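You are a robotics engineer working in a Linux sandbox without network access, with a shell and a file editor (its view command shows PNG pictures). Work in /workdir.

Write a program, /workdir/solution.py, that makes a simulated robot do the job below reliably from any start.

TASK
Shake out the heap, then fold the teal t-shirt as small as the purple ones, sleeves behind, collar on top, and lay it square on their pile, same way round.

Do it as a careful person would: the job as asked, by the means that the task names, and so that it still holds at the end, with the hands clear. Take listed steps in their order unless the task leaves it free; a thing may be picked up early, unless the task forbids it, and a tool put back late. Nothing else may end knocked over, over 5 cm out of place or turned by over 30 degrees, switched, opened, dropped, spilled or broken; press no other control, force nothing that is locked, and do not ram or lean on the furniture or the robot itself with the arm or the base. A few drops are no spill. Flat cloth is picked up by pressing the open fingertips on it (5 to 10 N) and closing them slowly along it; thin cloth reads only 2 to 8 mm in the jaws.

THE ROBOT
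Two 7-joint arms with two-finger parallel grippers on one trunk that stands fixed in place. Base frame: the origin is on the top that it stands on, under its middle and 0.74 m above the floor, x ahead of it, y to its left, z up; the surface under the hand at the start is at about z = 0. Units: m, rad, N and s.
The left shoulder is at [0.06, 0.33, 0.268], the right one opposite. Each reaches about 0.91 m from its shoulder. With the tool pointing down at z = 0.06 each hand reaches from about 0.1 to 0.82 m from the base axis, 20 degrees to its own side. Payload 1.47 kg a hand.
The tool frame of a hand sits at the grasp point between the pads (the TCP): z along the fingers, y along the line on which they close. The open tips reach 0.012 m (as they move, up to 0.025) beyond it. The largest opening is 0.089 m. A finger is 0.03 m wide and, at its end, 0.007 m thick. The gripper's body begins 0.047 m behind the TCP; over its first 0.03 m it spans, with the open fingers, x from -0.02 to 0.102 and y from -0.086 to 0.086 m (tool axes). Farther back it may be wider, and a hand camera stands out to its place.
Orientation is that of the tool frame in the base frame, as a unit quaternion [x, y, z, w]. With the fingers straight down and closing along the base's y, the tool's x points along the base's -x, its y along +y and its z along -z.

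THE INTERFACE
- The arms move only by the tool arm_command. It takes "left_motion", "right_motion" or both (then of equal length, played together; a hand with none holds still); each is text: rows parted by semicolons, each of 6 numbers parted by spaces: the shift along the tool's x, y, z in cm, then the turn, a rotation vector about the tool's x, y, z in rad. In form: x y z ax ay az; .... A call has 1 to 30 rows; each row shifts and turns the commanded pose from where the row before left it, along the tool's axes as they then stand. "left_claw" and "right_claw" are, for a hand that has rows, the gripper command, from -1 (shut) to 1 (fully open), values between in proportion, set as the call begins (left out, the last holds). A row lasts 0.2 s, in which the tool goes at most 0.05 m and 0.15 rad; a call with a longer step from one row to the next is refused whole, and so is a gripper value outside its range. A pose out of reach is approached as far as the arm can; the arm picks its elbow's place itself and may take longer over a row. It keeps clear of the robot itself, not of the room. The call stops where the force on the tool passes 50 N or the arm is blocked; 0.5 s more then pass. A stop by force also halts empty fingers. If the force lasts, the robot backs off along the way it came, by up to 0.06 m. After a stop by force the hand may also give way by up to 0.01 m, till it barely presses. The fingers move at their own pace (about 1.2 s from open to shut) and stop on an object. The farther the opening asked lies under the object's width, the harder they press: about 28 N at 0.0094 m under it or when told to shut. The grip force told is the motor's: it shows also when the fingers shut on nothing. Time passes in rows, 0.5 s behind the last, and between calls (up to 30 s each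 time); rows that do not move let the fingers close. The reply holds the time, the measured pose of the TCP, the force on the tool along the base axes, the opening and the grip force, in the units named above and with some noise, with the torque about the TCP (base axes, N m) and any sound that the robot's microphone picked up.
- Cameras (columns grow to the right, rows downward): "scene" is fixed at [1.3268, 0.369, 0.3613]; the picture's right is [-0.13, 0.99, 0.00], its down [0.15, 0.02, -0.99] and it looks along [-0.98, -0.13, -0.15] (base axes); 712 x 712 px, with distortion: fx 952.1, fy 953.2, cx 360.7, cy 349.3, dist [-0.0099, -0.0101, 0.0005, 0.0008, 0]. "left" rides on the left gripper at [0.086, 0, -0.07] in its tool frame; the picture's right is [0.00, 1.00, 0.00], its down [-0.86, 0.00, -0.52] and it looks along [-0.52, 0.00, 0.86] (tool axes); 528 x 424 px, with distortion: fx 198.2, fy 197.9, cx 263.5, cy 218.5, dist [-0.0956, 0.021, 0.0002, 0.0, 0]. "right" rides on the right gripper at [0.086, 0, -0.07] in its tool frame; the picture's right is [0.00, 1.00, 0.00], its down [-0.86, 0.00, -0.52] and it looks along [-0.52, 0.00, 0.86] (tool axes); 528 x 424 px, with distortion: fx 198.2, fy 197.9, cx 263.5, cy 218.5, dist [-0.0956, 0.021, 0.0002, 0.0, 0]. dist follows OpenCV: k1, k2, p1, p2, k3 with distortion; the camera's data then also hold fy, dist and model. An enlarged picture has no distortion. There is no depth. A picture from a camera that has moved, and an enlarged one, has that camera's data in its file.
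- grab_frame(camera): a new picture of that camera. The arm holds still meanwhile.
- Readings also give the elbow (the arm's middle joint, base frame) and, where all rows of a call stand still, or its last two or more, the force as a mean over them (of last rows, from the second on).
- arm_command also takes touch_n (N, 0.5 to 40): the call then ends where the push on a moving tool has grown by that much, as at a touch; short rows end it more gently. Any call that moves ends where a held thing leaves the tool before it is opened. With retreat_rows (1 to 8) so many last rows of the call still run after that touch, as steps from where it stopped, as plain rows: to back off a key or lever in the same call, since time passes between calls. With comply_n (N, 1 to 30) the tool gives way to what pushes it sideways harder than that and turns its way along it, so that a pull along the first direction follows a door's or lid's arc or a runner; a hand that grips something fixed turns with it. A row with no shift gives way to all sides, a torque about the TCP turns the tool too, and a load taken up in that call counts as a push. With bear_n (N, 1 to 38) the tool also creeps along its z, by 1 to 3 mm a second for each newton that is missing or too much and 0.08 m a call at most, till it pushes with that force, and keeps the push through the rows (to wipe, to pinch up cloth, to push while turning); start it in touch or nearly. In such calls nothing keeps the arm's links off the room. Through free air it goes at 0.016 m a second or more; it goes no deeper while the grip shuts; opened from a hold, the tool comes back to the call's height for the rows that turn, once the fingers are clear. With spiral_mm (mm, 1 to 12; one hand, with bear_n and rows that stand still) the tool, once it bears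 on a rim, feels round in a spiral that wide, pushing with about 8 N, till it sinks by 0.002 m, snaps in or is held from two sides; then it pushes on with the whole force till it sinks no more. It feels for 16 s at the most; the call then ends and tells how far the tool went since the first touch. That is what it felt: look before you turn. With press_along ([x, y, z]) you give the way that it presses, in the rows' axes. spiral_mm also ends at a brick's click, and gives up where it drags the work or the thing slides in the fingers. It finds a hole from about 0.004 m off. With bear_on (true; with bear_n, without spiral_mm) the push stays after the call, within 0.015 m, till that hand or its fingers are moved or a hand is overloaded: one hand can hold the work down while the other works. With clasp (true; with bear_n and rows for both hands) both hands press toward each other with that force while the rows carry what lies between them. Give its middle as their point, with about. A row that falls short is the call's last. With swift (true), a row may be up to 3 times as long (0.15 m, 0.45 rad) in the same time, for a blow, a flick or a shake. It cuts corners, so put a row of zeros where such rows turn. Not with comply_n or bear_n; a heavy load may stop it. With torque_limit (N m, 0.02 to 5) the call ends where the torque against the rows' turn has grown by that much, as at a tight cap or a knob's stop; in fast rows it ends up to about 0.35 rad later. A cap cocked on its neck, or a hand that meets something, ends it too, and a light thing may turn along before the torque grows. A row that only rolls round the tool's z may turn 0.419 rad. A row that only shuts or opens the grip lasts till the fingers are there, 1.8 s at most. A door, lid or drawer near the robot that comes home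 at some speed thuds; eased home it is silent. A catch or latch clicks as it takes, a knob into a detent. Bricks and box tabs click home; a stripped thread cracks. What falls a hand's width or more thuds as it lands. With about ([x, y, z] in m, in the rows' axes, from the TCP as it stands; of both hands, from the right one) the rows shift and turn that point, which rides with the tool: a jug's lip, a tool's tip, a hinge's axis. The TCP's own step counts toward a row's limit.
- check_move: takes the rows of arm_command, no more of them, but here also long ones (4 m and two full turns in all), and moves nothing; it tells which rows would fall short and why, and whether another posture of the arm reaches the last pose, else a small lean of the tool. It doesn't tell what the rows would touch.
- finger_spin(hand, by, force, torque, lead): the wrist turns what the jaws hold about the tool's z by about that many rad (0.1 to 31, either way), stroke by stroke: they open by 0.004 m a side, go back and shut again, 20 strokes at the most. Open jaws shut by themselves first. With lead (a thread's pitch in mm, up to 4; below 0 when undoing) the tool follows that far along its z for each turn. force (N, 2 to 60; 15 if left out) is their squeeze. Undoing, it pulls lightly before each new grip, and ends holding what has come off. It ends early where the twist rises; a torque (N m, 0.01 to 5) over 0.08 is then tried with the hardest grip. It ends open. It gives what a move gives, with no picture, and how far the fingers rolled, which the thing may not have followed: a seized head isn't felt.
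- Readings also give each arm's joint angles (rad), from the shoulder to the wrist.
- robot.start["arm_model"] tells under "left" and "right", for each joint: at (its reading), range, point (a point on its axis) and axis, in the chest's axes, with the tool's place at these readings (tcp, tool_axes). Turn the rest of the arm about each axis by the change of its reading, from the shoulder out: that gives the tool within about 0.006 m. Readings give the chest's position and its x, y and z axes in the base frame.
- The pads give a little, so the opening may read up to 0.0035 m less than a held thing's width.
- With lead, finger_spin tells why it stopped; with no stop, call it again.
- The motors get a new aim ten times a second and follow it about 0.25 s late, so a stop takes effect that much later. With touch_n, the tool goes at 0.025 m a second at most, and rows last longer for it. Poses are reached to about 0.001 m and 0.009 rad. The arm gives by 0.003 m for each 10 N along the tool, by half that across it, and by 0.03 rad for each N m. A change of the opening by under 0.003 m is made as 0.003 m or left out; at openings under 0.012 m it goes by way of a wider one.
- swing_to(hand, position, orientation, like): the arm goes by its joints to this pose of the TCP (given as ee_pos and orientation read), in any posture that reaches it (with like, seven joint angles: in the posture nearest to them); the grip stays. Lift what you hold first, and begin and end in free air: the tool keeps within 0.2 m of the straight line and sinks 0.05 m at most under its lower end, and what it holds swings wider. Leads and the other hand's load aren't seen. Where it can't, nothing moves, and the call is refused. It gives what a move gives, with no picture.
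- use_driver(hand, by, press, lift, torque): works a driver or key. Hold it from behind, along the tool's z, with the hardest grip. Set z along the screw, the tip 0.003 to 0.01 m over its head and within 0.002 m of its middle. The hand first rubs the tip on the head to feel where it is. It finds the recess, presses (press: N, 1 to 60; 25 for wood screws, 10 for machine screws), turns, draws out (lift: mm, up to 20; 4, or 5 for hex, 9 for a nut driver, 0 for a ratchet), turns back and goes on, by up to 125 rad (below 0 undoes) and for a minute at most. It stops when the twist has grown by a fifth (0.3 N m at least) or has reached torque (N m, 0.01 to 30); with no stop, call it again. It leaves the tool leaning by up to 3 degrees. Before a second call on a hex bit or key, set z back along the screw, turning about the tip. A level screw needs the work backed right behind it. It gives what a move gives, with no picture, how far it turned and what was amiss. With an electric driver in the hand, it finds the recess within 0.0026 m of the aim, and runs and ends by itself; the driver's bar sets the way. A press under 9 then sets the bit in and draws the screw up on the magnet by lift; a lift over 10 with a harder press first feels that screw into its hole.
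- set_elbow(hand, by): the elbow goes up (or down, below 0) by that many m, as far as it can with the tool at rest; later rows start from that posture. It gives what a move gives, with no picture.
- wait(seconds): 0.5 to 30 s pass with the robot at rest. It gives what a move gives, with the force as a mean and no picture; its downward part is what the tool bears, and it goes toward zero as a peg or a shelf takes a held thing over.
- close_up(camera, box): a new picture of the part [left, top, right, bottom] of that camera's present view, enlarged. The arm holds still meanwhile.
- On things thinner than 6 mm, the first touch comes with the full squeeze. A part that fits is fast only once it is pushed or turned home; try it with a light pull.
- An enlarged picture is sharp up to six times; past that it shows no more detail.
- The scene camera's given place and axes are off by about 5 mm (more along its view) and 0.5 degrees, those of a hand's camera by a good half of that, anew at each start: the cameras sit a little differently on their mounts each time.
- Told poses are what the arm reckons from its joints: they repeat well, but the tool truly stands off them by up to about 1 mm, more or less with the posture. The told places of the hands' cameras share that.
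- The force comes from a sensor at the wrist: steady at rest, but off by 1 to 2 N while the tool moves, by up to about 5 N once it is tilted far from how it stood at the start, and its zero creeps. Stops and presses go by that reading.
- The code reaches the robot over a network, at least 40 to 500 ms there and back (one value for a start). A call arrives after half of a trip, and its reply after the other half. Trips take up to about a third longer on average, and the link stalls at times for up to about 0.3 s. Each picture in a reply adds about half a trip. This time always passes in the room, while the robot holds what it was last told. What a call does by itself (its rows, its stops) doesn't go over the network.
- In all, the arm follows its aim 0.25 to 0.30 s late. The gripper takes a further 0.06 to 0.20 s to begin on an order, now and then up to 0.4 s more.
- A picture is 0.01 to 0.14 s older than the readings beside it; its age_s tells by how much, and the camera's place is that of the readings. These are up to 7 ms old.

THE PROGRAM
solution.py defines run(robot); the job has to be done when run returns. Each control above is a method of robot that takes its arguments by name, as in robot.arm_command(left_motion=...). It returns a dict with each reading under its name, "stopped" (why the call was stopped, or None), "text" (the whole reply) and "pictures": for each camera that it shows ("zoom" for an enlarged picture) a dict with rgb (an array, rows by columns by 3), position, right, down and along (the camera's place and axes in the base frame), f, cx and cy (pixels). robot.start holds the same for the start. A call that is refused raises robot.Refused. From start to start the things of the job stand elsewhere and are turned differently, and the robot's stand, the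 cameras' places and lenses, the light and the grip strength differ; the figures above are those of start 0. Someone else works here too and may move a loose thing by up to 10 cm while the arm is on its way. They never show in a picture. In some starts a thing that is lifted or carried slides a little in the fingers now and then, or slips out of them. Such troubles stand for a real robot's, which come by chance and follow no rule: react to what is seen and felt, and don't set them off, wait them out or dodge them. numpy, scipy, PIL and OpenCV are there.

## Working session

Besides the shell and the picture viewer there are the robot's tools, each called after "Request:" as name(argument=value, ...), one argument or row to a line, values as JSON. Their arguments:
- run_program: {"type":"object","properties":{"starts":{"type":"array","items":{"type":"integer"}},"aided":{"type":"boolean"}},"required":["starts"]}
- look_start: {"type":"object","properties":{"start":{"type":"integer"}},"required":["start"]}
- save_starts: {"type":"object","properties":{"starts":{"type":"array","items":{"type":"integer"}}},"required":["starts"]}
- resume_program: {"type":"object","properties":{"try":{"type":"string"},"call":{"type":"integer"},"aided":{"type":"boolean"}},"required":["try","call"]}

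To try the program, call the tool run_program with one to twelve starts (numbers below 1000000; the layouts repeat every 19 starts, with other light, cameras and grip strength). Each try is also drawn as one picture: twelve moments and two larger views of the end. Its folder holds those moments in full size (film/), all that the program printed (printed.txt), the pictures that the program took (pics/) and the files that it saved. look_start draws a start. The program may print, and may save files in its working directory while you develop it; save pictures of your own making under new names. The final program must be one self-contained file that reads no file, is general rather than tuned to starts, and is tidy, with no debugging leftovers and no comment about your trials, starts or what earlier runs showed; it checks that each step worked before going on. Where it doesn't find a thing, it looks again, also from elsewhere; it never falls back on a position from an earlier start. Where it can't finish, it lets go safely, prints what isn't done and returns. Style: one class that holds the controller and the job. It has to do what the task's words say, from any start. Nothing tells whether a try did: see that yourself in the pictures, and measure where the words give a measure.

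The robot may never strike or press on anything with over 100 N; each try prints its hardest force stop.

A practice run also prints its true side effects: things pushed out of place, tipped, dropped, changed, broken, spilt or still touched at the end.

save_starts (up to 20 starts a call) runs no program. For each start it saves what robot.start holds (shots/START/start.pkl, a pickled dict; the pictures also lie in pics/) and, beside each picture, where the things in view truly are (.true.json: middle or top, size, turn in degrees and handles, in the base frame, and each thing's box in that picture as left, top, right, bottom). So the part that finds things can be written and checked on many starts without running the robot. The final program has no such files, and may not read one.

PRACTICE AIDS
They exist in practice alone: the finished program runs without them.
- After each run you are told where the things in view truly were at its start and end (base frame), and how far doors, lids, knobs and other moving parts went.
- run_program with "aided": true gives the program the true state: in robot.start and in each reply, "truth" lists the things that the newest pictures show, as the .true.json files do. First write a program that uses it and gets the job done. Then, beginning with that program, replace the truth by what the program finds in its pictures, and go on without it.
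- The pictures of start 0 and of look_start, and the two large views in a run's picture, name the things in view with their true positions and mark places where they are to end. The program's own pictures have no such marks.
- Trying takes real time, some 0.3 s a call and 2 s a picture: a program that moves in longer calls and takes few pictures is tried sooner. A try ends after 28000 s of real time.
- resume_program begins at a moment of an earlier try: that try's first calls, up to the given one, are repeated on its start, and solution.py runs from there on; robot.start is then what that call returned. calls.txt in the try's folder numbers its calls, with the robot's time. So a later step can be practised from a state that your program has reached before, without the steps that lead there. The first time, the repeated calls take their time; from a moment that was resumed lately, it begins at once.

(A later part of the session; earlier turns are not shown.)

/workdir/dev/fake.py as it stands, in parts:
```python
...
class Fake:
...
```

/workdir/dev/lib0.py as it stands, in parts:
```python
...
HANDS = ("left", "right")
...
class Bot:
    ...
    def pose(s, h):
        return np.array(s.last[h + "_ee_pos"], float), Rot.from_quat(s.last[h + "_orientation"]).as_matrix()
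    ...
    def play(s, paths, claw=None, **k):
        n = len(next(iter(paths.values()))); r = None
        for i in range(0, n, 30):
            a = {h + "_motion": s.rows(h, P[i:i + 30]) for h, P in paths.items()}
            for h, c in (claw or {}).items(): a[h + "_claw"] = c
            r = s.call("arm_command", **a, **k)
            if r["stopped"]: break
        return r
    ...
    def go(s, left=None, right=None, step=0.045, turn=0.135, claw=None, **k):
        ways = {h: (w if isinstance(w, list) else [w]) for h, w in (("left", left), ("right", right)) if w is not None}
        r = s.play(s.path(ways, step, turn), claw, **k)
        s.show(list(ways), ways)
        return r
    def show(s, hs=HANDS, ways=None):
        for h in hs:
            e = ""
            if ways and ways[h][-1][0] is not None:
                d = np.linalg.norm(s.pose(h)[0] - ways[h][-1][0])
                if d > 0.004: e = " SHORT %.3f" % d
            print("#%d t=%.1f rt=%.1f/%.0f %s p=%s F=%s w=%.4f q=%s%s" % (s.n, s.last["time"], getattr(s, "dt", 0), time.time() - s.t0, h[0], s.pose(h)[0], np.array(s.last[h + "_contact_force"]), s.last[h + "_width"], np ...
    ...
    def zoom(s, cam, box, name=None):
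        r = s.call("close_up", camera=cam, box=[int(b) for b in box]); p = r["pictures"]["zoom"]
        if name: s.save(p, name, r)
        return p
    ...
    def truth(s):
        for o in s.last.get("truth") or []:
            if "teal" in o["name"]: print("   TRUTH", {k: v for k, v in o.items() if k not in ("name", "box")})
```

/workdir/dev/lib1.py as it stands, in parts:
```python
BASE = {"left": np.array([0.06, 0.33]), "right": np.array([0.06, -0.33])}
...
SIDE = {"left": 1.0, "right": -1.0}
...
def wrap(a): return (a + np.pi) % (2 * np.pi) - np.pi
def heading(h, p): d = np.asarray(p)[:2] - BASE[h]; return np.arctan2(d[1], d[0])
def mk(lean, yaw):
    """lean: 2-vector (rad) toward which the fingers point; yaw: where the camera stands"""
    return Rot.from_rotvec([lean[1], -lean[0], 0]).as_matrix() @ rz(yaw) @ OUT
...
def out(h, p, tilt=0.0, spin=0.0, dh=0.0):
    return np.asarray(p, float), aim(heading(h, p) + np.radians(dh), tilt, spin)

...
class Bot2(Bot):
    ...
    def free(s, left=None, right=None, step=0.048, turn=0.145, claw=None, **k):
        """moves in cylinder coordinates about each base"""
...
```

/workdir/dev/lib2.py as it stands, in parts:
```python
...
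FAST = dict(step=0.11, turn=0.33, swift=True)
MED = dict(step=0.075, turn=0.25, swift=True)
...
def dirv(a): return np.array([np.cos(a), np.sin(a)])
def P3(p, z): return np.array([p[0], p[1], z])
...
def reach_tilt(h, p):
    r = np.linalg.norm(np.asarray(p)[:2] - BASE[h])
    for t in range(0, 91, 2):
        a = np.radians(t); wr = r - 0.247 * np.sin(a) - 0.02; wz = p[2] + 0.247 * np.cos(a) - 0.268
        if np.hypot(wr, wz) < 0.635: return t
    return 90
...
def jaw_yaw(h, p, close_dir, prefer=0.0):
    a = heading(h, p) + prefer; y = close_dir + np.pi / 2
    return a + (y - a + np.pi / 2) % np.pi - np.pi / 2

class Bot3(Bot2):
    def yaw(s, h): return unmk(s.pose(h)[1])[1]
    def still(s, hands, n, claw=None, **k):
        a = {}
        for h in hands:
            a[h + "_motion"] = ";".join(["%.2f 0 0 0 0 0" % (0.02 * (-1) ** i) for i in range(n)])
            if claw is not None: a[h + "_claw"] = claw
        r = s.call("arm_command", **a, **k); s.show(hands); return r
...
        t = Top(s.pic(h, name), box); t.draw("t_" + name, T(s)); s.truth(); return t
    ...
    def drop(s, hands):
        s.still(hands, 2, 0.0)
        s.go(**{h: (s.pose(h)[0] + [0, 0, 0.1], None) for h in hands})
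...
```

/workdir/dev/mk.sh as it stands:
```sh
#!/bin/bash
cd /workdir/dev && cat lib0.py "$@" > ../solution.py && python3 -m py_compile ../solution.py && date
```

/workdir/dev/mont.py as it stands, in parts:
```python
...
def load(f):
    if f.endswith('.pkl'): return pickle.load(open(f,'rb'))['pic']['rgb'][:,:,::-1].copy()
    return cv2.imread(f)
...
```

```bash
cd /workdir/dev && cat lib2.py lib3.py e3.py e4.py fake.py
```

```text
DRY = globals().get("DRY", False)
if not DRY:
    import builtins, traceback
    _log = open("log.txt", "a")
    def print(*a): builtins.print(*a, file=_log, flush=True)
FAST = dict(step=0.11, turn=0.33, swift=True)
MED = dict(step=0.075, turn=0.25, swift=True)
def T(b):
    t = [o for o in b.last.get("truth") or [] if "teal" in o["name"]]
    return t[0] if t else None
def unit(v): v = np.asarray(v, float); return v / np.linalg.norm(v)
def dirv(a): return np.array([np.cos(a), np.sin(a)])
def P3(p, z): return np.array([p[0], p[1], z])
RES = 0.002
class Top:
    def __init__(s, pic, box=(-0.1, 0.66, 0.05, 0.95), z=0.006):
        s.x0, s.y0 = box[0], box[2]
        X, Y = np.meshgrid(np.arange(box[0], box[1], RES), np.arange(box[2], box[3], RES), indexing="ij")
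        u, v, s.ok = project(pic, np.stack([X, Y, X * 0 + z], -1))
        s.rgb = cv2.remap(pic["rgb"], u.astype(np.float32), v.astype(np.float32), cv2.INTER_LINEAR) * s.ok[..., None].astype(np.uint8)
        m = teal(s.rgb); n, lab, st, _ = cv2.connectedComponentsWithStats(cv2.morphologyEx(m, cv2.MORPH_CLOSE, np.ones((5, 5), np.uint8)))
        s.mask = (lab == 1 + np.argmax(st[1:, 4])).astype(np.uint8) if n > 1 else m
        s.pts = np.argwhere(s.mask) * RES + [s.x0, s.y0]
    def px(s, p): return int(round((p[1] - s.y0) / RES)), int(round((p[0] - s.x0) / RES))
    def draw(s, name, truth=None, marks=()):
        im = s.rgb[:, :, ::-1].copy()
        if truth:
            for p, c in zip(truth["own_corners"] + [truth["neck"]], [(0, 0, 255), (0, 128, 255), (255, 0, 0), (255, 0, 255), (0, 255, 255)]): cv2.circle(im, s.px(p), 4, c, 1)
            cv2.putText(im, "%.2f" % truth["lies_open"], (5, 35), 0, 0.6, (255, 255, 255), 1)
        for p in marks: cv2.drawMarker(im, s.px(p), (0, 255, 0), cv2.MARKER_CROSS, 9)
        cv2.imwrite(name + ".png", im)

def reach_tilt(h, p):
    r = np.linalg.norm(np.asarray(p)[:2] - BASE[h])
    for t in range(0, 91, 2):
        a = np.radians(t); wr = r - 0.247 * np.sin(a) - 0.02; wz = p[2] + 0.247 * np.cos(a) - 0.268
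        if np.hypot(wr, wz) < 0.635: return t
    return 90
def hold(h, p, yaw=None, tilt=None):
    a = heading(h, p); t = reach_tilt(h, p) if tilt is None else tilt
    return np.asarray(p, float), mk(np.radians(t) * dirv(a), a if yaw is None else yaw)
def jaw_yaw(h, p, close_dir, prefer=0.0):
    a = heading(h, p) + prefer; y = close_dir + np.pi / 2
    return a + (y - a + np.pi / 2) % np.pi - np.pi / 2

class Bot3(Bot2):
    def yaw(s, h): return unmk(s.pose(h)[1])[1]
    def still(s, hands, n, claw=None, **k):
        a = {}
        for h in hands:
            a[h + "_motion"] = ";".join(["%.2f 0 0 0 0 0" % (0.02 * (-1) ** i) for i in range(n)])
            if claw is not None: a[h + "_claw"] = claw
        r = s.call("arm_command", **a, **k); s.show(hands); return r
    def view(s, name, at=(0.37, 0.53), h="left", z=0.5, box=(-0.1, 0.66, 0.05, 0.95), marks=()):
        a = heading(h, at); p = P3(np.array(at) - 0.03 * dirv(a), z)
        s.free(**{h: (p, aim(a, 12))}, claw={h: 1}, **FAST)
        t = Top(s.pic(h, name), box); t.draw("t_" + name, T(s)); s.truth(); return t
    def pinch(s, spots, width=0.05, force=7):
        """spots: {hand: (xy, close_dir)}"""
        c = width / 0.089 * 2 - 1; ways = {}
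        for h, (p, cd) in spots.items():
            y = jaw_yaw(h, p, cd); lo = hold(h, P3(p, 0.035), y)
            ways[h] = [hold(h, P3(p, 0.12), y), lo]
        s.free(**{h: w[0] for h, w in ways.items()}, claw={h: c for h in spots}, **FAST)
        s.go(**{h: w[1] for h, w in ways.items()})
        s.still(list(spots), 3, bear_n=force)
        s.still(list(spots), 6, -1, bear_n=force)
    def drop(s, hands):
        s.still(hands, 2, 0.0)
        s.go(**{h: (s.pose(h)[0] + [0, 0, 0.1], None) for h in hands})
def far_end(t, p0, inset=0.02):
    d = np.linalg.norm(t.pts - p0, axis=1); tip = t.pts[d > d.max() - 0.004].mean(0)
    near = t.pts[np.linalg.norm(t.pts - tip, axis=1) < 0.05]; u = unit(near.mean(0) - tip)
    return tip + inset * u, np.arctan2(u[1], u[0])
def guard(f):
    def run(robot):
        try: f(robot)
        except Exception:
            if DRY: raise
            print(traceback.format_exc())
    return run

def seq(L): return {h: [w[h] for w in L] for h in L[0]}
class Bot4(Bot3):
    def pose_at(s, h, p, yaw):
        """pose with the jaws level: leans only about the jaw axis"""
        p = np.asarray(p, float); t = np.radians(reach_tilt(h, p)); a = heading(h, p); x = dirv(yaw); c = x @ dirv(a)
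        if p[2] < 0.08 and t > 0: return p, mk(x * np.sign(c) * min(t / max(abs(c), 0.3), 0.6), yaw)
        return p, mk(t * dirv(a), yaw)
    def pinch(s, spots, width=0.05, force=7, z=0.03):
        c = width / 0.089 * 2 - 1; ways = {}
        for h, (p, cd) in spots.items():
            lo = s.pose_at(h, P3(p, z), jaw_yaw(h, p, cd)); ways[h] = [(lo[0] + [0, 0, 0.08], lo[1]), lo]
        s.free(**{h: w[0] for h, w in ways.items()}, claw={h: c for h in spots}, **FAST)
        s.go(**{h: w[1] for h, w in ways.items()})
        s.still(list(spots), 2, bear_n=force)
        s.still(list(spots), 2, -1, bear_n=force)
    def pair(s, mid, ang, span, z, rel):
        u = dirv(ang) * span / 2
        return {h: s.pose_at(h, P3(np.asarray(mid) + SIDE[h] * u, z), ang + rel[h]) for h in HANDS}
    def spread(s, spots, endL, endR, span=None, z=0.47):
        s.pinch(spots)
        pl, pr = s.pose("left")[0][:2], s.pose("right")[0][:2]; d = pl - pr; a0 = np.arctan2(d[1], d[0]); sp0 = np.linalg.norm(d); span = span or sp0
        d = np.array(endL) - endR; a1 = np.arctan2(d[1], d[0]); m1 = (np.array(endL) + endR) / 2; a0 = a1 + wrap(a0 - a1)
        rel = {}
        for h in HANDS:
            rel[h] = s.yaw(h) - a0
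            e = wrap(a1 + rel[h] - heading(h, endL if h == "left" else endR))
            if abs(e) > 2.4: rel[h] -= e - np.sign(e) * 2.4
        m0 = (pl + pr) / 2; mc = np.array([0.45, 0.3]); am = np.pi / 2
        s.free(**seq([s.pair(m0 + [0.02, 0], a0, sp0, 0.15, rel), s.pair((m0 + mc) / 2 + [0.02, 0], (a0 + am) / 2, sp0, 0.35, rel), s.pair(mc, am, span, z, rel)]), **MED)
        base = {h: s.pose(h) for h in HANDS}
        s.play({h: [(base[h][0] + [dx, 0, dz], base[h][1]) for dx, dz in [(0.05, -0.02), (-0.05, -0.02), (0.05, -0.02), (-0.05, -0.02), (0, 0)]] for h in HANDS}, swift=True); s.show(); s.truth()
        def at(xr, z, a): return s.pair(np.array([xr, endR[1] - 0.02 * (xr > 0.4)]) + dirv(a) * span / 2, a, span, z, rel)
        s.free(**seq([at(0.64, 0.38, am), at(0.65, 0.1, am)]), **MED)
        s.free(**seq([at(0.56, 0.05, (am + a1) / 2), s.pair(m1, a1, span, 0.04, rel)]))
        s.drop(HANDS)
        s.free(right=out("right", [0.42, -0.1, 0.35], 10), **FAST)
@guard
def run(robot):
    b = Bot3(robot)
    var = int(robot.start["left_ee_pos"][0] * 1e4) % 2; print("variant", var)
    c = np.array(T(b)["centre"]); c[2] = T(b)["top_z"] - 0.02
    b.free(left=out("left", c + [0, 0, 0.12], 0, 60), right=out("right", [0.42, -0.1, 0.35], 10), claw={"left": 0.0}, **FAST)
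    b.go(left=(c, None)); b.still(["left"], 4, -1)
    def lay(n, y1, z0):
        ways = [hold("left", [0.4, 0.4, 0.3]), hold("left", [0.4, 0.28, z0 + 0.06])]
        b.free(left=ways, **MED)
        p = b.pose("left")[0]
        b.go(left=[(p - [0, 0, 0.0], None), (p + [0, 0, -0.12], None), (p, None)] , step=0.13, swift=True)
        b.truth()
        b.free(left=[hold("left", [0.4, 0.28, z0 - 0.03]), hold("left", [0.38, y1 - 0.1, 0.1]), hold("left", [0.36, y1, 0.04])], step=0.06, swift=True)
    lay(0, 0.65, 0.4); b.drop(["left"])
    t = b.view("a0")
    p, a = far_end(t, np.array([0.36, 0.65])) if not DRY else (np.array([0.4, 0.3]), 1.0)
    t.draw("t_a0", T(b), [p])
    b.pinch({"left": (p, a + var * np.pi / 2)})
    lay(1, 0.76, 0.5); b.drop(["left"])
    t = b.view("a1")
    p, a = far_end(t, np.array([0.36, 0.76])) if not DRY else (np.array([0.4, 0.3]), 1.0)
    q, a2 = far_end(t, p) if not DRY else (np.array([0.36, 0.76]), 1.0)
    t.draw("t_a1", T(b), [p, q])
    b.pinch({"left": (q, a2 + var * np.pi / 2), "right": (p, a + var * np.pi / 2)})
    span = np.linalg.norm(p - q); print("span", span)
    def both(x, y, z, sp): return {"left": hold("left", [x, y + sp, z]), "right": hold("right", [x, y, z])}
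    def seq(L): return {h: [w[h] for w in L] for h in HANDS}
    b.free(**seq([both(0.42, 0.15, 0.25, span - 0.01), both(0.5, -0.05, 0.5, span)]), **MED)
    b.truth()
    b.still(HANDS, 2)
    b.go(left=(b.pose("left")[0] + [0, 0.015, 0], None)); span += 0.015
    b.free(**seq([both(0.62, 0.1, 0.42, span), both(0.63, 0.24, 0.12, span)]), **MED)
    b.truth()
    b.free(**seq([both(0.56, 0.25, 0.05, span), both(0.26, 0.25, 0.04, span)]))
    b.drop(HANDS)
    b.free(right=out("right", [0.42, -0.1, 0.35], 10), **FAST)
    t = b.view("a2")
@guard
def run(robot):
    b = Bot4(robot)
    hem = np.array([0.537, 0.345]); tip = np.array([0.246, 0.261])
    b.spread({"left": (tip + [0.008, 0.02], 0.0), "right": (hem + [-0.016, 0.016], -np.pi / 4)}, [0.11, 0.54], [0.25, 0.255], span=0.30)
    t = b.view("b0")
    b.zoom("left", [100, 30, 430, 295], "b0z")
# kinematic dry run of a script: prints elbow / wrist extremes
import sys, pickle, numpy as np
class Refused(Exception): pass
class Fake:
    Refused = Refused
    def __init__(s, G, start=0):
        s.G = G; s.start = pickle.load(open('/workdir/shots/%d/start.pkl' % start, 'rb'))
        import json; s.start['truth'] = json.load(open('/workdir/shots/%d/pics/000_scene.true.json' % start))['things']
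        s.k = {h: G['Kin'](s.start, h) for h in ('left', 'right')}
        s.st = dict(s.start); s.q = {h: np.array(s.start['arm_model'][h]['at']) for h in s.k}
    def arm_command(s, **a):
        Rot = s.G['Rot']; n = 0
        for h in s.k:
            if h + '_motion' not in a: continue
            p, R, _, _ = s.k[h].fk(s.q[h]); ex = 9; worst = 0; dqm = 0
            rows = a[h + '_motion'].split(';'); n = len(rows); assert n <= 30
            for r in rows:
                v = np.array(r.split(), float); m = 3 if a.get('swift') else 1
                assert np.linalg.norm(v[:3]) <= 5 * m + 1e-3, v
                assert np.linalg.norm(v[3:]) <= max(0.15 * m, 0.419 if abs(v[:5]).max() < 1e-6 else 0) + 1e-4, v
                p = p + R @ v[:3] / 100; R = R @ Rot.from_rotvec(v[3:]).as_matrix()
                q, e = s.k[h].ik(s.q[h], p, R); dqm = max(dqm, abs(q - s.q[h]).max()); s.q[h] = q; worst = max(worst, e)
                pts = s.k[h].fk(q)[2]; ex = min(ex, pts[2][0], pts[3][0])
            tp, tR, pts, _ = s.k[h].fk(s.q[h])
            s.st[h + '_ee_pos'] = list(tp); s.st[h + '_orientation'] = list(Rot.from_matrix(tR).as_quat()); s.st[h + '_joint angles'] = list(s.q[h])
            print('      [%s rows %d minelbowx %.2f err %.3f dq %.2f elbow %s wrist %s]' % (h, n, ex, worst, dqm, np.round(pts[3], 2), np.round(pts[4], 2)), '!!!!' if ex < -0.1 or worst > 0.003 else '')
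        s.st['time'] += 0.2 * n + 0.65
        return dict(s.st)
    def grab_frame(s, camera): return dict(s.st, pictures=s.start['pictures'])
    def close_up(s, camera, box): return dict(s.st, pictures={'zoom': s.start['pictures'][camera]})
    def wait(s, seconds): return dict(s.st)
if __name__ == '__main__':
    import os; os.makedirs('/tmp/dry', exist_ok=True); os.chdir('/tmp/dry')
    G = {'DRY': True}; exec(open('/workdir/solution.py').read(), G)
    G['run'](Fake(G, int(sys.argv[1]) if len(sys.argv) > 1 else 0))
```

```bash
cd /workdir && ls runs runs/005_start3 && cat runs/005_start3/log.txt | tail -30 && cat shots/0/pics/000_scene.true.json
```

```text
runs:
002_start0
003_start0
003_start2
003_start6
003_start9
004_start0
004_start1
004_start10
004_start2
004_start3
004_start5
004_start6
004_start9
005_start0
005_start1
005_start11
005_start12
005_start3
005_start5

runs/005_start3:
calls.txt
film
film.png
log.txt
pics
printed.txt
solution.py
t_a0.png
t_a1.png
t_a2.png
v_a0.pkl
v_a1.pkl
v_a2.pkl
#21 pic a1 rt=2.5 (424, 528, 3)
   TRUTH {'centre': [0.416, 0.559, 0.016], 'corners': [[0.541, 0.442, 0.009], [0.402, 0.787, 0.016], [0.318, 0.741, 0.013], [0.431, 0.353, 0.007]], 'top_z': 0.049, 'own_corners': [[0.364, 0.489, 0.04], [0.487, 0.397, 0.002], [0.427, 0.363, 0.016], [0.363, 0.755, 0.013]], 'lies_open': 0.4, 'neck': [0.326, 0.556, 0.003]}
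#22 t=49.5 rt=2.0/235 l p=[0.38  0.774 0.12 ] F=[ 0.1 -0.1  0. ] w=0.0500 q=[-0.58  0.41 -0.4   1.86  0.19  0.91 -1.1 ]
#22 t=49.5 rt=2.0/235 r p=[0.425 0.385 0.12 ] F=[-0.4  0.3  0.2] w=0.0500 q=[ 1.02  0.93  0.11  1.25 -0.19  0.3   0.93]
#23 t=51.0 rt=3.8/239 l p=[0.382 0.775 0.034] F=[ 0.1  0.2 -0.1] w=0.0500 q=[-0.62  0.56 -0.35  1.9   0.28  0.72 -1.15]
#23 t=51.0 rt=3.8/239 r p=[0.429 0.386 0.038] F=[-0.3 -0.5  3.5] w=0.0504 q=[ 1.04  1.1   0.07  1.19 -0.19  0.19  0.94]
#24 t=52.5 rt=7.9/247 l p=[0.382 0.775 0.026] F=[0.1 0.  0.6] w=0.0500 q=[-0.63  0.58 -0.34  1.9   0.28  0.7  -1.16]
#24 t=52.5 rt=7.9/247 r p=[0.43  0.387 0.036] F=[-0.1 -0.6  3.6] w=0.0504 q=[ 1.04  1.12  0.07  1.17 -0.19  0.19  0.94]
#25 t=59.4 rt=49.5/296 l p=[0.384 0.775 0.027] F=[ 0.  -0.9  7.1] w=0.0044 q=[-0.63  0.58 -0.34  1.9   0.29  0.7  -1.16]
#25 t=59.4 rt=49.5/296 r p=[0.432 0.394 0.03 ] F=[-1.1 -1.7  7.4] w=0.0024 q=[ 1.04  1.16  0.08  1.11 -0.19  0.21  0.93]
span 0.39136998469715567
#26 t=62.7 rt=22.0/319 l p=[0.5   0.341 0.496] F=[ 0.  -0.1 -0.2] w=0.0044 q=[ 0.05  0.   -0.08  1.25  0.    1.85  0.  ] SHORT 0.004
#26 t=62.7 rt=22.0/319 r p=[ 0.499 -0.047  0.498] F=[-0.2  0.1 -0.3] w=0.0020 q=[ 0.4   0.01  0.18  1.34 -0.02  1.48  0.02]
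   TRUTH {'centre': [0.499, 0.178, 0.366], 'corners': [[0.545, 0.348, 0.475], [0.451, 0.347, 0.475], [0.478, -0.062, 0.47], [0.508, -0.06, 0.453]], 'top_z': 0.498, 'own_corners': [[0.453, 0.343, 0.2], [0.488, 0.069, 0.149], [0.495, -0.056, 0.457], [0.475, 0.334, 0.482]], 'lies_open': 0.2, 'neck': [0.461, 0.156, 0.377]}
#27 t=64.1 rt=6.3/325 l p=[0.5   0.341 0.496] F=[-0.1 -0.3 -0.2] w=0.0044 q=[ 0.05  0.01 -0.08  1.25  0.    1.85  0.  ]
#27 t=64.1 rt=6.3/325 r p=[ 0.498 -0.047  0.497] F=[-0.2  0.1 -0.1] w=0.0020 q=[ 0.4   0.02  0.18  1.34 -0.02  1.48  0.02]
#28 t=65.2 rt=5.5/330 l p=[0.5   0.356 0.496] F=[-0.1 -0.5 -0.4] w=0.0044 q=[ 0.04  0.01 -0.1   1.25  0.    1.85 -0.03]
#29 t=68.6 rt=17.1/347 l p=[0.631 0.645 0.122] F=[-0.1 -0.2 -0.4] w=0.0044 q=[-0.32  0.71 -0.25  1.36  0.18  1.06 -0.1 ]
#29 t=68.6 rt=17.1/347 r p=[0.631 0.24  0.121] F=[-0.2  0.5 -0.1] w=0.0020 q=[ 0.69  0.94  0.13  1.26 -0.27  0.25  0.18]
   TRUTH {'centre': [0.636, 0.483, -0.005], 'corners': [[0.647, 0.233, 0.068], [0.669, 0.672, 0.098], [0.586, 0.638, 0.091], [0.621, 0.231, 0.087]], 'top_z': 0.125, 'own_corners': [[0.642, 0.674, -0.18], [0.626, 0.376, -0.221], [0.638, 0.24, 0.078], [0.612, 0.627, 0.109]], 'lies_open': 0.19, 'neck': [0.607, 0.457, -0.002]}
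#30 t=72.3 rt=21.8/369 l p=[0.259 0.657 0.039] F=[ 0.1 -1.4  0.3] w=0.0044 q=[-0.47  0.12 -0.54  2.56  0.13  0.49 -0.1 ]
#30 t=72.3 rt=21.8/369 r p=[0.259 0.249 0.04 ] F=[0.2 1.3 0.2] w=0.0020 q=[ 0.99  0.74  0.31  1.58 -0.27  0.87  0.16]
#31 t=75.3 rt=13.1/382 l p=[0.258 0.657 0.039] F=[-0.1  0.1 -0.2] w=0.0444 q=[-0.47  0.12 -0.54  2.56  0.13  0.49 -0.09]
#31 t=75.3 rt=13.1/382 r p=[0.26  0.249 0.039] F=[-0.2 -0.2 -0.3] w=0.0436 q=[ 0.99  0.73  0.31  1.59 -0.27  0.87  0.16]
#32 t=77.0 rt=5.2/388 l p=[0.257 0.656 0.138] F=[-0.1  0.  -0.1] w=0.0444 q=[-0.47 -0.19 -0.55  2.49 -0.14  0.82  0.1 ]
#32 t=77.0 rt=5.2/388 r p=[0.259 0.248 0.14 ] F=[-0.5  0.   0.1] w=0.0440 q=[ 0.97  0.59  0.35  1.52 -0.22  1.07  0.13]
#33 t=78.9 rt=1.1/389 r p=[ 0.422 -0.099  0.348] F=[-0.1 -0.3  0.4] w=0.0436 q=[ 0.51 -0.31  0.05  2.06  0.03  1.21 -0.02]
#34 t=80.6 rt=1.8/391 l p=[0.345 0.513 0.5  ] F=[-0.3 -0.3 -0.4] w=0.0888 q=[-0.28 -0.5  -0.17  1.76 -0.12  1.66  0.12]
#35 pic a2 rt=1.1 (424, 528, 3)
   TRUTH {'centre': [0.341, 0.492, 0.006], 'corners': [[0.54, 0.345, 0.003], [0.544, 0.657, 0.01], [0.245, 0.681, 0.016], [0.229, 0.255, 0.008]], 'top_z': 0.035, 'own_corners': [[0.544, 0.657, 0.01], [0.537, 0.345, 0.014], [0.246, 0.261, 0.006], [0.25, 0.653, 0.023]], 'lies_open': 0.72, 'neck': [0.327, 0.472, 0.002]}
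{"time_s": 0.0, "things": [{"name": "teal painting t-shirt", "centre": [0.326, 0.416, 0.032], "corners": [[0.431, 0.378, 0.002], [0.315, 0.511, 0.009], [0.221, 0.42, 0.009], [0.314, 0.309, 0.006]], "top_z": 0.12, "own_corners": [[0.259, 0.417, 0.002], [0.313, 0.42, 0.001], [0.369, 0.322, 0.001], [0.268, 0.497, 0.001]], "lies_open": 0.21, "neck": [0.421, 0.394, 0.002], "box": [420, 440, 612, 585]}, {"name": "folded purple t-shirt", "centre": [0.32, 0.047, 0.04], "size": [0.189, 0.229, 0.021], "yaw": 95.0, "tilt": 0, "foot_top_z": [0.03, 0.051], "box": [88, 471, 281, 538]}, {"name": "folded purple t-shirt", "centre": [0.308, 0.04, 0.019], "size": [0.189, 0.229, 0.021], "yaw": 92.0, "tilt": 0, "foot_top_z": [0.007, 0.031], "box": [82, 493, 279, 556]}, {"name": "t-shirt board", "centre": [0.315, 0.042, 0.005], "size": [0.25, 0.29, 0.009], "yaw": 93.0, "tilt": 0, "foot_top_z": [0.0, 0.009], "box": [27, 488, 312, 583]}]}
```

View /workdir/start0/pics/000_scene.png

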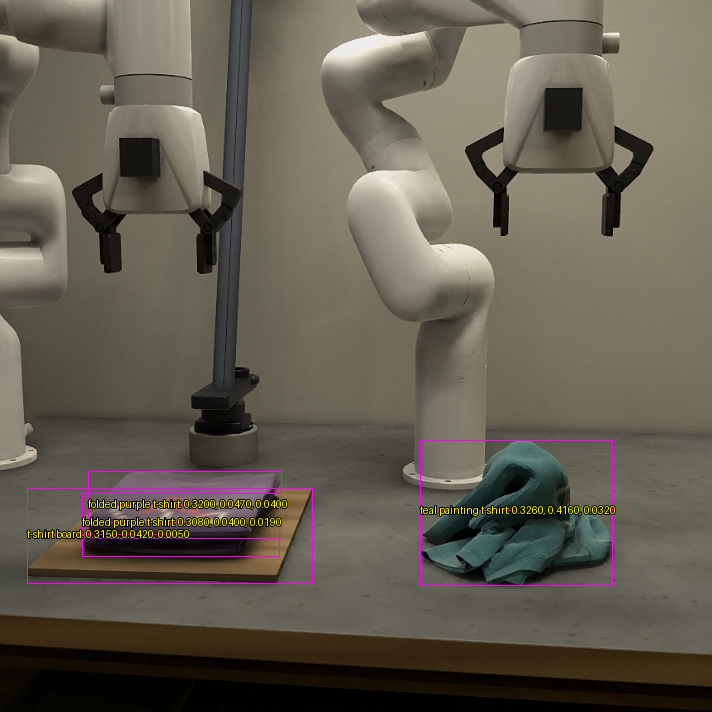

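```bash
cd /workdir && python3 dev/mont.py runs/005_start0/t_a2.png runs/005_start3/t_a2.png runs/005_start1/t_a2.png runs/005_start5/t_a2.png start0/pics/000_right.png start0/pics/000_left.png -c 3 -w 560 -H 470 -g 0.7; cat dev/mont.py; ls runs/002_start0 runs/003_start0
```

```text
import sys, cv2, numpy as np, pickle, glob
def load(f):
    if f.endswith('.pkl'): return pickle.load(open(f,'rb'))['pic']['rgb'][:,:,::-1].copy()
    return cv2.imread(f)
def mont(files, out, cols=4, w=480, h=None, gain=1.0):
    ims=[]
    for f in files:
        im=load(f) if isinstance(f,str) else f
        hh=h or int(w*424/528)
        s=min(w/im.shape[1],hh/im.shape[0]); im=cv2.resize(im,None,fx=s,fy=s,interpolation=cv2.INTER_AREA if s<1 else cv2.INTER_CUBIC)
        if gain!=1: im=(255*(im/255.)**(1/gain)).astype(np.uint8)
        c=np.zeros((hh,w,3),np.uint8); c[:im.shape[0],:im.shape[1]]=im[:hh,:w]
        if isinstance(f,str): cv2.putText(c,f.replace('runs/','').replace('start','s').replace('.pkl','').replace('.png',''),(3,13),0,0.45,(0,255,255),1)
        ims.append(c)
    while len(ims)%cols: ims.append(ims[0]*0)
    cv2.imwrite(out,np.vstack([np.hstack(ims[i:i+cols]) for i in range(0,len(ims),cols)]),[cv2.IMWRITE_JPEG_QUALITY,88])
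if __name__=='__main__':
    import argparse
    a=argparse.ArgumentParser(); a.add_argument('f',nargs='+'); a.add_argument('-c',type=int,default=4); a.add_argument('-w',type=int,default=400); a.add_argument('-H',type=int,default=None); a.add_argument('-g',type=float,default=1.0); a.add_argument('-o',default='tmp/a.jpg')
    a=a.parse_args(); mont(a.f,a.o,a.c,a.w,a.H,a.g)
runs/002_start0:
calls.txt
film
film.png
pics
printed.txt
solution.py
v_a.pkl
v_b.pkl
v_c.pkl
v_d.pkl
v_z.pkl

runs/003_start0:
calls.txt
film
film.png
pics
printed.txt
solution.py
v_h0_0.pkl
v_h0_1.pkl
```

View /workdir/tmp/a.jpg

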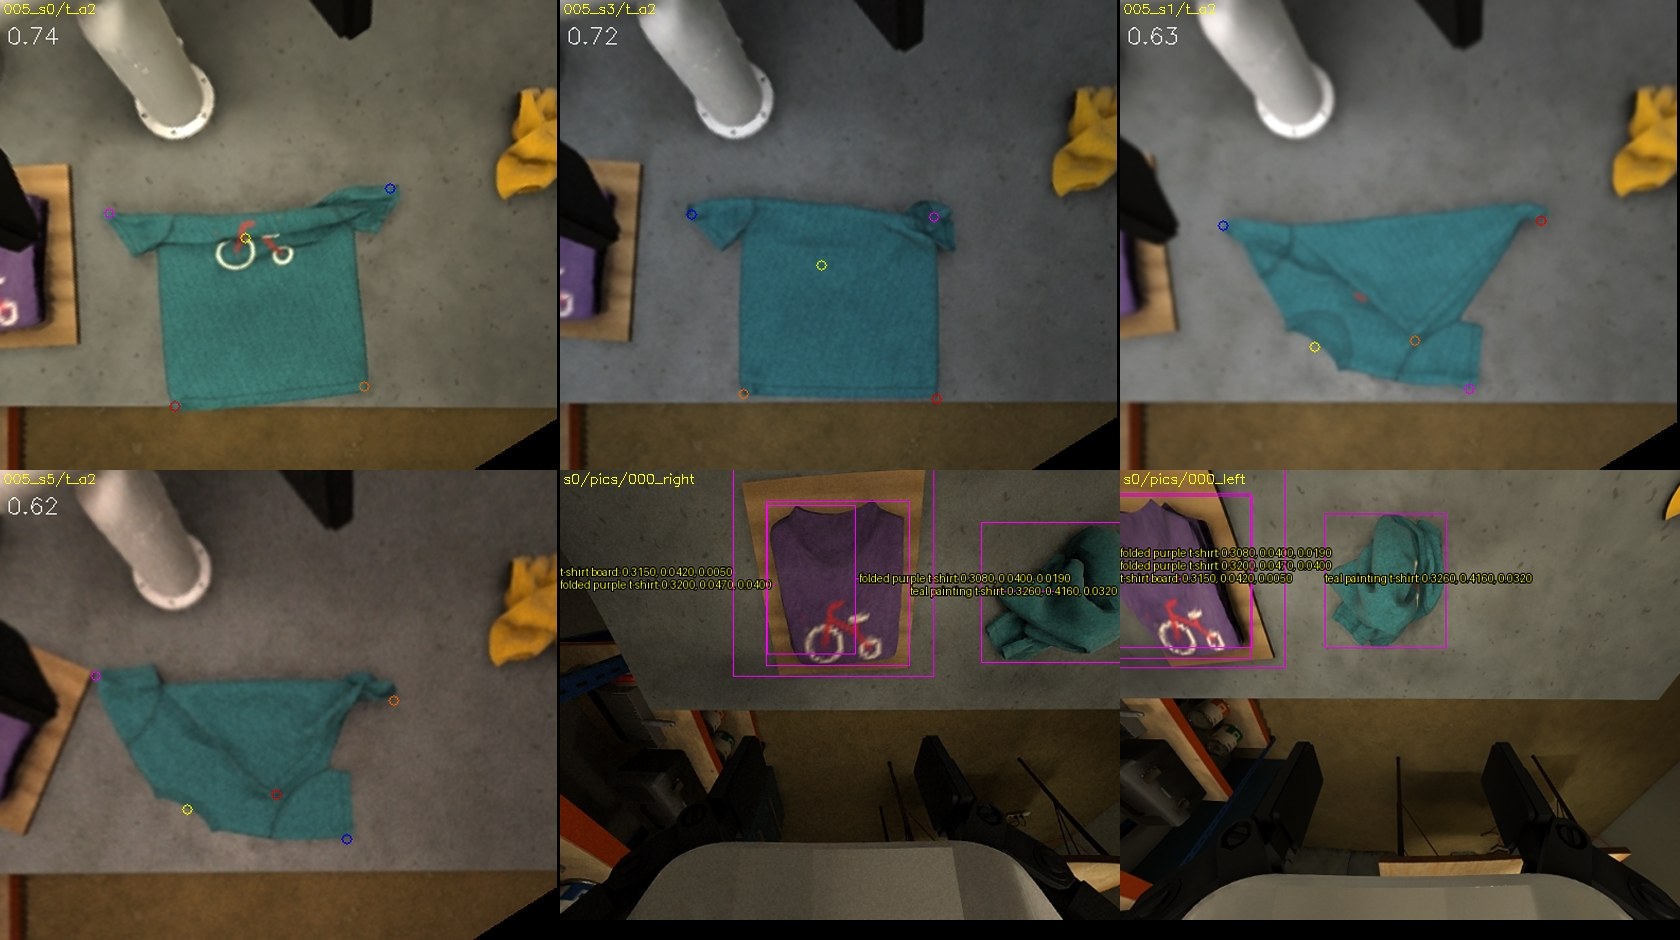

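```bash
cd /workdir/dev && cat > lib3.py <<'EOF'

def seq(L): return {h: [w[h] for w in L] for h in L[0]}
class Bot4(Bot3):
    def lean_need(s, h, p):
        r = np.linalg.norm(np.asarray(p)[:2] - BASE[h])
        if r < 0.28: return -np.arcsin(min((0.28 - r) / 0.247, 0.6))
        return np.radians(reach_tilt(h, p))
    def pose_at(s, h, p, yaw, level=False):
        """level: leans only about the jaw axis"""
        p = np.asarray(p, float); t = s.lean_need(h, p); a = heading(h, p); x = dirv(yaw); c = x @ dirv(a)
        if level and t != 0: return p, mk(x * np.sign(c) * np.clip(t / max(abs(c), 0.3), -0.5, 0.5), yaw)
        return p, mk(t * dirv(a), yaw)
    def pinch(s, spots, width=0.05, force=7, z=0.03, prefer=None):
        c = width / 0.089 * 2 - 1; ways = {}
        for h, (p, cd) in spots.items():
            lo = s.pose_at(h, P3(p, z), jaw_yaw(h, p, cd, (prefer or {}).get(h, 0.0)), True); ways[h] = [(lo[0] + [0, 0, 0.08], lo[1]), lo]
        s.free(**{h: w[0] for h, w in ways.items()}, claw={h: c for h in spots}, **FAST)
        s.go(**{h: w[1] for h, w in ways.items()})
        s.still(list(spots), 2, bear_n=force)
        s.still(list(spots), 2, -1, bear_n=force)
    def pair(s, mid, ang, span, z, rel):
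        u = dirv(ang) * span / 2
        return {h: s.pose_at(h, P3(np.asarray(mid) + SIDE[h] * u, z), ang + rel[h]) for h in HANDS}
    def spread(s, spots, endL, endR, span=None, z=0.47):
        s.pinch(spots)
        pl, pr = s.pose("left")[0][:2], s.pose("right")[0][:2]; d = pl - pr; a0 = np.arctan2(d[1], d[0]); sp0 = np.linalg.norm(d); span = span or sp0
        d = np.array(endL) - endR; a1 = np.arctan2(d[1], d[0]); m1 = (np.array(endL) + endR) / 2; a0 = a1 + wrap(a0 - a1)
        rel = {h: s.yaw(h) - a0 for h in HANDS}
        m0 = (pl + pr) / 2; mc = np.array([0.48, 0.3]); am = np.pi / 2
        s.free(**seq([s.pair(m0 + [0.04, 0], a0, sp0, 0.12, rel), s.pair((m0 + mc) / 2 + [0.04, 0], (a0 + am) / 2, sp0, 0.3, rel), s.pair(mc, am, span, z, rel)]), **MED)
        base = {h: s.pose(h) for h in HANDS}
        s.play({h: [(base[h][0] + [dx, 0, dz], base[h][1]) for dx, dz in [(0.05, -0.02), (-0.05, -0.02), (0.05, -0.02), (-0.05, -0.02), (0, 0)]] for h in HANDS}, swift=True); s.show(); s.truth()
        def at(xr, z, a): return s.pair(np.array([xr, endR[1] - 0.02 * (xr > 0.4)]) + dirv(a) * span / 2, a, span, z, rel)
        s.free(**seq([at(0.64, 0.38, am), at(0.65, 0.1, am)]), **MED)
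        s.go(**seq([at(0.56, 0.05, (am + a1) / 2), s.pair(m1 + [0.15, 0], a1, span, 0.04, rel), s.pair(m1, a1, span, 0.04, rel)]))
        s.drop(HANDS)
        s.free(right=out("right", [0.42, -0.1, 0.35], 10), **FAST)
EOF
cat > e4.py <<'EOF'
@guard
def run(robot):
    b = Bot4(robot)
    hem = np.array([0.537, 0.345]); tip = np.array([0.246, 0.261])
    b.spread({"left": (tip + [0.012, 0.022], np.pi / 2), "right": (hem + [-0.018, 0.014], -np.pi / 5)}, [0.10, 0.545], [0.235, 0.275], span=0.30)
    t = b.view("b0")
    b.zoom("left", [100, 30, 430, 295], "b0z")
EOF
cat >> fake.py <<'EOF'
EOF
python3 - <<'EOF'
import re
s=open('/workdir/dev/fake.py').read()
s=s.replace("G['run'](Fake(G, int(sys.argv[1]) if len(sys.argv) > 1 else 0))","""f = Fake(G, int(sys.argv[1]) if len(sys.argv) > 1 else 0)
    if len(sys.argv) > 2:
        rd = pickle.load(open('/workdir/' + sys.argv[2], 'rb'))['read']; f.st.update(rd); f.start = dict(f.start, **rd)
        for h in f.q: f.q[h] = np.array(rd[h + '_joint angles'])
    G['run'](f)""")
open('/workdir/dev/fake.py','w').write(s)
EOF
./mk.sh lib1.py kin.py lib2.py lib3.py e4.py; python3 fake.py 3 runs/005_start3/v_a2.pkl
```

```text
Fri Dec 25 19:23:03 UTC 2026
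      [left rows 6 minelbowx -0.12 err 0.000 dq 0.23 elbow [-0.03  0.33  0.55] wrist [0.26 0.29 0.37]] !!!!
      [right rows 6 minelbowx 0.03 err 0.000 dq 0.59 elbow [ 0.23 -0.09  0.32] wrist [0.42 0.2  0.29]] 
#1 t=82.4 rt=0.0/0 l p=[0.257 0.283 0.11 ] F=[-0.3 -0.3 -0.4] w=0.0888 q=[ 0.05 -0.49  0.13  2.83  0.12  1.12  0.08]
#1 t=82.4 rt=0.0/0 r p=[0.519 0.359 0.111] F=[-0.1 -0.2 -0.2] w=0.0436 q=[ 0.93  1.22  0.17  0.66 -0.23  0.77  0.13]
      [left rows 2 minelbowx -0.04 err 0.000 dq 0.19 elbow [0.05 0.32 0.57] wrist [0.26 0.29 0.29]] 
      [right rows 2 minelbowx 0.23 err 0.000 dq 0.09 elbow [ 0.23 -0.09  0.27] wrist [0.42 0.2  0.21]] 
#2 t=83.5 rt=0.0/0 l p=[0.258 0.283 0.03 ] F=[-0.3 -0.3 -0.4] w=0.0888 q=[ 0.04 -0.2   0.15  2.9   0.13  0.76  0.08]
#2 t=83.5 rt=0.0/0 r p=[0.519 0.359 0.03 ] F=[-0.1 -0.2 -0.2] w=0.0436 q=[ 0.93  1.38  0.16  0.6  -0.24  0.67  0.13]
      [left rows 2 minelbowx 0.00 err 0.000 dq 0.00 elbow [0.05 0.32 0.57] wrist [0.26 0.29 0.29]] 
      [right rows 2 minelbowx 0.23 err 0.000 dq 0.00 elbow [ 0.23 -0.09  0.27] wrist [0.42 0.2  0.21]] 
#3 t=84.5 rt=0.0/0 l p=[0.258 0.283 0.03 ] F=[-0.3 -0.3 -0.4] w=0.0888 q=[ 0.04 -0.2   0.15  2.9   0.13  0.76  0.08]
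#3 t=84.5 rt=0.0/0 r p=[0.519 0.359 0.03 ] F=[-0.1 -0.2 -0.2] w=0.0436 q=[ 0.93  1.38  0.16  0.6  -0.24  0.67  0.13]
      [left rows 2 minelbowx 0.00 err 0.000 dq 0.00 elbow [0.05 0.32 0.57] wrist [0.26 0.29 0.29]] 
      [right rows 2 minelbowx 0.23 err 0.000 dq 0.00 elbow [ 0.23 -0.09  0.27] wrist [0.42 0.2  0.21]] 
#4 t=85.6 rt=0.0/0 l p=[0.258 0.283 0.03 ] F=[-0.3 -0.3 -0.4] w=0.0888 q=[ 0.04 -0.2   0.15  2.9   0.13  0.76  0.08]
#4 t=85.6 rt=0.0/0 r p=[0.519 0.359 0.03 ] F=[-0.1 -0.2 -0.2] w=0.0436 q=[ 0.93  1.38  0.16  0.6  -0.24  0.67  0.13]
      [left rows 10 minelbowx -0.11 err 0.000 dq 0.33 elbow [0.1  0.35 0.56] wrist [0.41 0.43 0.72]] !!!!
      [right rows 10 minelbowx 0.08 err 0.000 dq 0.39 elbow [ 0.12 -0.25  0.55] wrist [ 0.35 -0.    0.63]] 
#5 t=88.2 rt=0.0/0 l p=[0.48 0.45 0.47] F=[-0.3 -0.3 -0.4] w=0.0888 q=[ 0.28 -0.03 -0.55  1.36 -0.01  1.8  -2.12]
#5 t=88.2 rt=0.0/0 r p=[0.48 0.15 0.47] F=[-0.1 -0.2 -0.2] w=0.0436 q=[ 1.    0.15 -0.17  1.41  0.04  0.99  1.74]
      [left rows 5 minelbowx -0.01 err 0.000 dq 0.44 elbow [0.1  0.35 0.56] wrist [0.41 0.43 0.72]] 
      [right rows 5 minelbowx 0.06 err 0.000 dq 0.32 elbow [ 0.12 -0.25  0.55] wrist [0.35 0.   0.63]] 
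#6 t=89.9 rt=0.0/0 l p=[0.48 0.45 0.47] F=[-0.3 -0.3 -0.4] w=0.0888 q=[ 0.45 -0.03 -0.71  1.36 -0.02  1.8  -2.11]
#6 t=89.9 rt=0.0/0 r p=[0.48 0.15 0.47] F=[-0.1 -0.2 -0.2] w=0.0436 q=[ 1.09  0.15 -0.27  1.41  0.06  0.99  1.73]
   TRUTH {'centre': [0.341, 0.492, 0.006], 'corners': [[0.54, 0.345, 0.003], [0.544, 0.657, 0.01], [0.245, 0.681, 0.016], [0.229, 0.255, 0.008]], 'top_z': 0.035, 'own_corners': [[0.544, 0.657, 0.01], [0.537, 0.345, 0.014], [0.246, 0.261, 0.006], [0.25, 0.653, 0.023]], 'lies_open': 0.72, 'neck': [0.327, 0.472, 0.002]}
      [left rows 7 minelbowx 0.08 err 0.000 dq 0.21 elbow [0.3  0.34 0.45] wrist [0.59 0.51 0.35]] 
      [right rows 7 minelbowx 0.10 err 0.000 dq 0.31 elbow [ 0.25 -0.12  0.36] wrist [0.48 0.1  0.22]] 
#7 t=91.9 rt=0.0/0 l p=[0.65  0.555 0.1  ] F=[-0.3 -0.3 -0.4] w=0.0888 q=[ 0.08  0.78 -0.63  1.44  0.48  1.08 -2.49]
#7 t=91.9 rt=0.0/0 r p=[0.65  0.255 0.1  ] F=[-0.1 -0.2 -0.2] w=0.0436 q=[ 0.86  1.07 -0.1   1.15  0.3   0.12  1.48]
      [left rows 14 minelbowx -0.10 err 0.000 dq 0.35 elbow [-0.1   0.33  0.52] wrist [0.06 0.55 0.3 ]] !!!!
      [right rows 14 minelbowx 0.10 err 0.000 dq 0.08 elbow [ 0.11 -0.1   0.44] wrist [0.21 0.2  0.29]] 
#8 t=95.4 rt=0.0/0 l p=[0.1   0.544 0.04 ] F=[-0.3 -0.3 -0.4] w=0.0888 q=[-0.29 -0.61 -1.26  2.86 -0.75  0.95 -2.21]
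#8 t=95.4 rt=0.0/0 r p=[0.235 0.276 0.04 ] F=[-0.1 -0.2 -0.2] w=0.0436 q=[ 1.37  0.76 -0.11  1.49  0.09  0.89  1.68]
      [left rows 2 minelbowx -0.10 err 0.000 dq 0.00 elbow [-0.1   0.33  0.52] wrist [0.06 0.55 0.3 ]] !!!!
      [right rows 2 minelbowx 0.10 err 0.000 dq 0.00 elbow [ 0.11 -0.1   0.44] wrist [0.21 0.2  0.29]] 
#9 t=96.4 rt=0.0/0 l p=[0.1   0.544 0.04 ] F=[-0.3 -0.3 -0.4] w=0.0888 q=[-0.29 -0.61 -1.26  2.86 -0.75  0.95 -2.21]
#9 t=96.4 rt=0.0/0 r p=[0.235 0.276 0.04 ] F=[-0.1 -0.2 -0.2] w=0.0436 q=[ 1.37  0.76 -0.11  1.49  0.09  0.89  1.68]
      [left rows 3 minelbowx -0.14 err 0.000 dq 0.16 elbow [-0.14  0.28  0.48] wrist [0.06 0.55 0.4 ]] !!!!
      [right rows 3 minelbowx 0.09 err 0.000 dq 0.07 elbow [ 0.11 -0.12  0.47] wrist [0.21 0.2  0.39]] 
#10 t=97.7 rt=0.0/0 l p=[0.1   0.544 0.14 ] F=[-0.3 -0.3 -0.4] w=0.0888 q=[-0.45 -0.88 -0.9   2.75 -0.57  1.37 -2.21]
#10 t=97.7 rt=0.0/0 r p=[0.235 0.276 0.14 ] F=[-0.1 -0.2 -0.2] w=0.0436 q=[ 1.38  0.63 -0.12  1.42  0.08  1.1   1.69]
      [right rows 5 minelbowx 0.00 err 0.000 dq 0.34 elbow [ 0.04 -0.38  0.56] wrist [ 0.33 -0.17  0.58]] 
#11 t=99.3 rt=0.0/0 r p=[ 0.42 -0.1   0.35] F=[-0.1 -0.2 -0.2] w=0.0436 q=[ 0.94 -0.34 -0.31  2.06 -0.12  1.23  0.1 ]
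      [left rows 7 minelbowx -0.14 err 0.000 dq 0.33 elbow [-0.01  0.27  0.55] wrist [0.24 0.44 0.73]] !!!!
#12 t=101.4 rt=0.0/0 l p=[0.345 0.514 0.5  ] F=[-0.3 -0.3 -0.4] w=0.0888 q=[-0.7  -0.49  0.07  1.76  0.05  1.66 -0.05]
#13 pic b0 rt=0.0 (424, 528, 3)
   TRUTH {'centre': [0.341, 0.492, 0.006], 'corners': [[0.54, 0.345, 0.003], [0.544, 0.657, 0.01], [0.245, 0.681, 0.016], [0.229, 0.255, 0.008]], 'top_z': 0.035, 'own_corners': [[0.544, 0.657, 0.01], [0.537, 0.345, 0.014], [0.246, 0.261, 0.006], [0.25, 0.653, 0.023]], 'lies_open': 0.72, 'neck': [0.327, 0.472, 0.002]}
#14 pic b0z rt=0.0 (424, 528, 3)
```

Request:
resume_program(
  try="005_start3",
  call=35,
  aided=true,
)

```text
start 3: the program ran to its end; ended at 115 s after 14 calls; force stops 0; side effects: none; picture: runs/006_start3/film.png
truly, at the start (base frame, m): teal painting t-shirt middle [0.324, 0.404, 0.032], its own corners (two of the hem, then the upper outer ends) [[0.391, 0.403, 0.002], [0.337, 0.4, 0.001], [0.281, 0.498, 0.001], [0.382, 0.323, 0.001]], the middle of its top edge [0.229, 0.426, 0.002], 20% lying open; folded purple t-shirt middle [0.305, 0.047, 0.04], turned 87.0 degrees; folded purple t-shirt middle [0.295, 0.046, 0.019], turned 85.0 degrees; t-shirt board middle [0.299, 0.042, 0.005], turned 86.0 degrees
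truly, at the end (base frame, m): teal painting t-shirt middle [0.314, 0.479, 0.004], its own corners (two of the hem, then the upper outer ends) [[0.5, 0.283, 0.012], [0.213, 0.265, 0.014], [0.085, 0.544, 0.008], [0.538, 0.592, 0.015]], the middle of its top edge [0.289, 0.668, 0.002], 94% lying open; folded purple t-shirt middle [0.305, 0.047, 0.04], turned 87.0 degrees; folded purple t-shirt middle [0.295, 0.046, 0.019], turned 85.0 degrees; t-shirt board middle [0.299, 0.042, 0.005], turned 86.0 degrees
```

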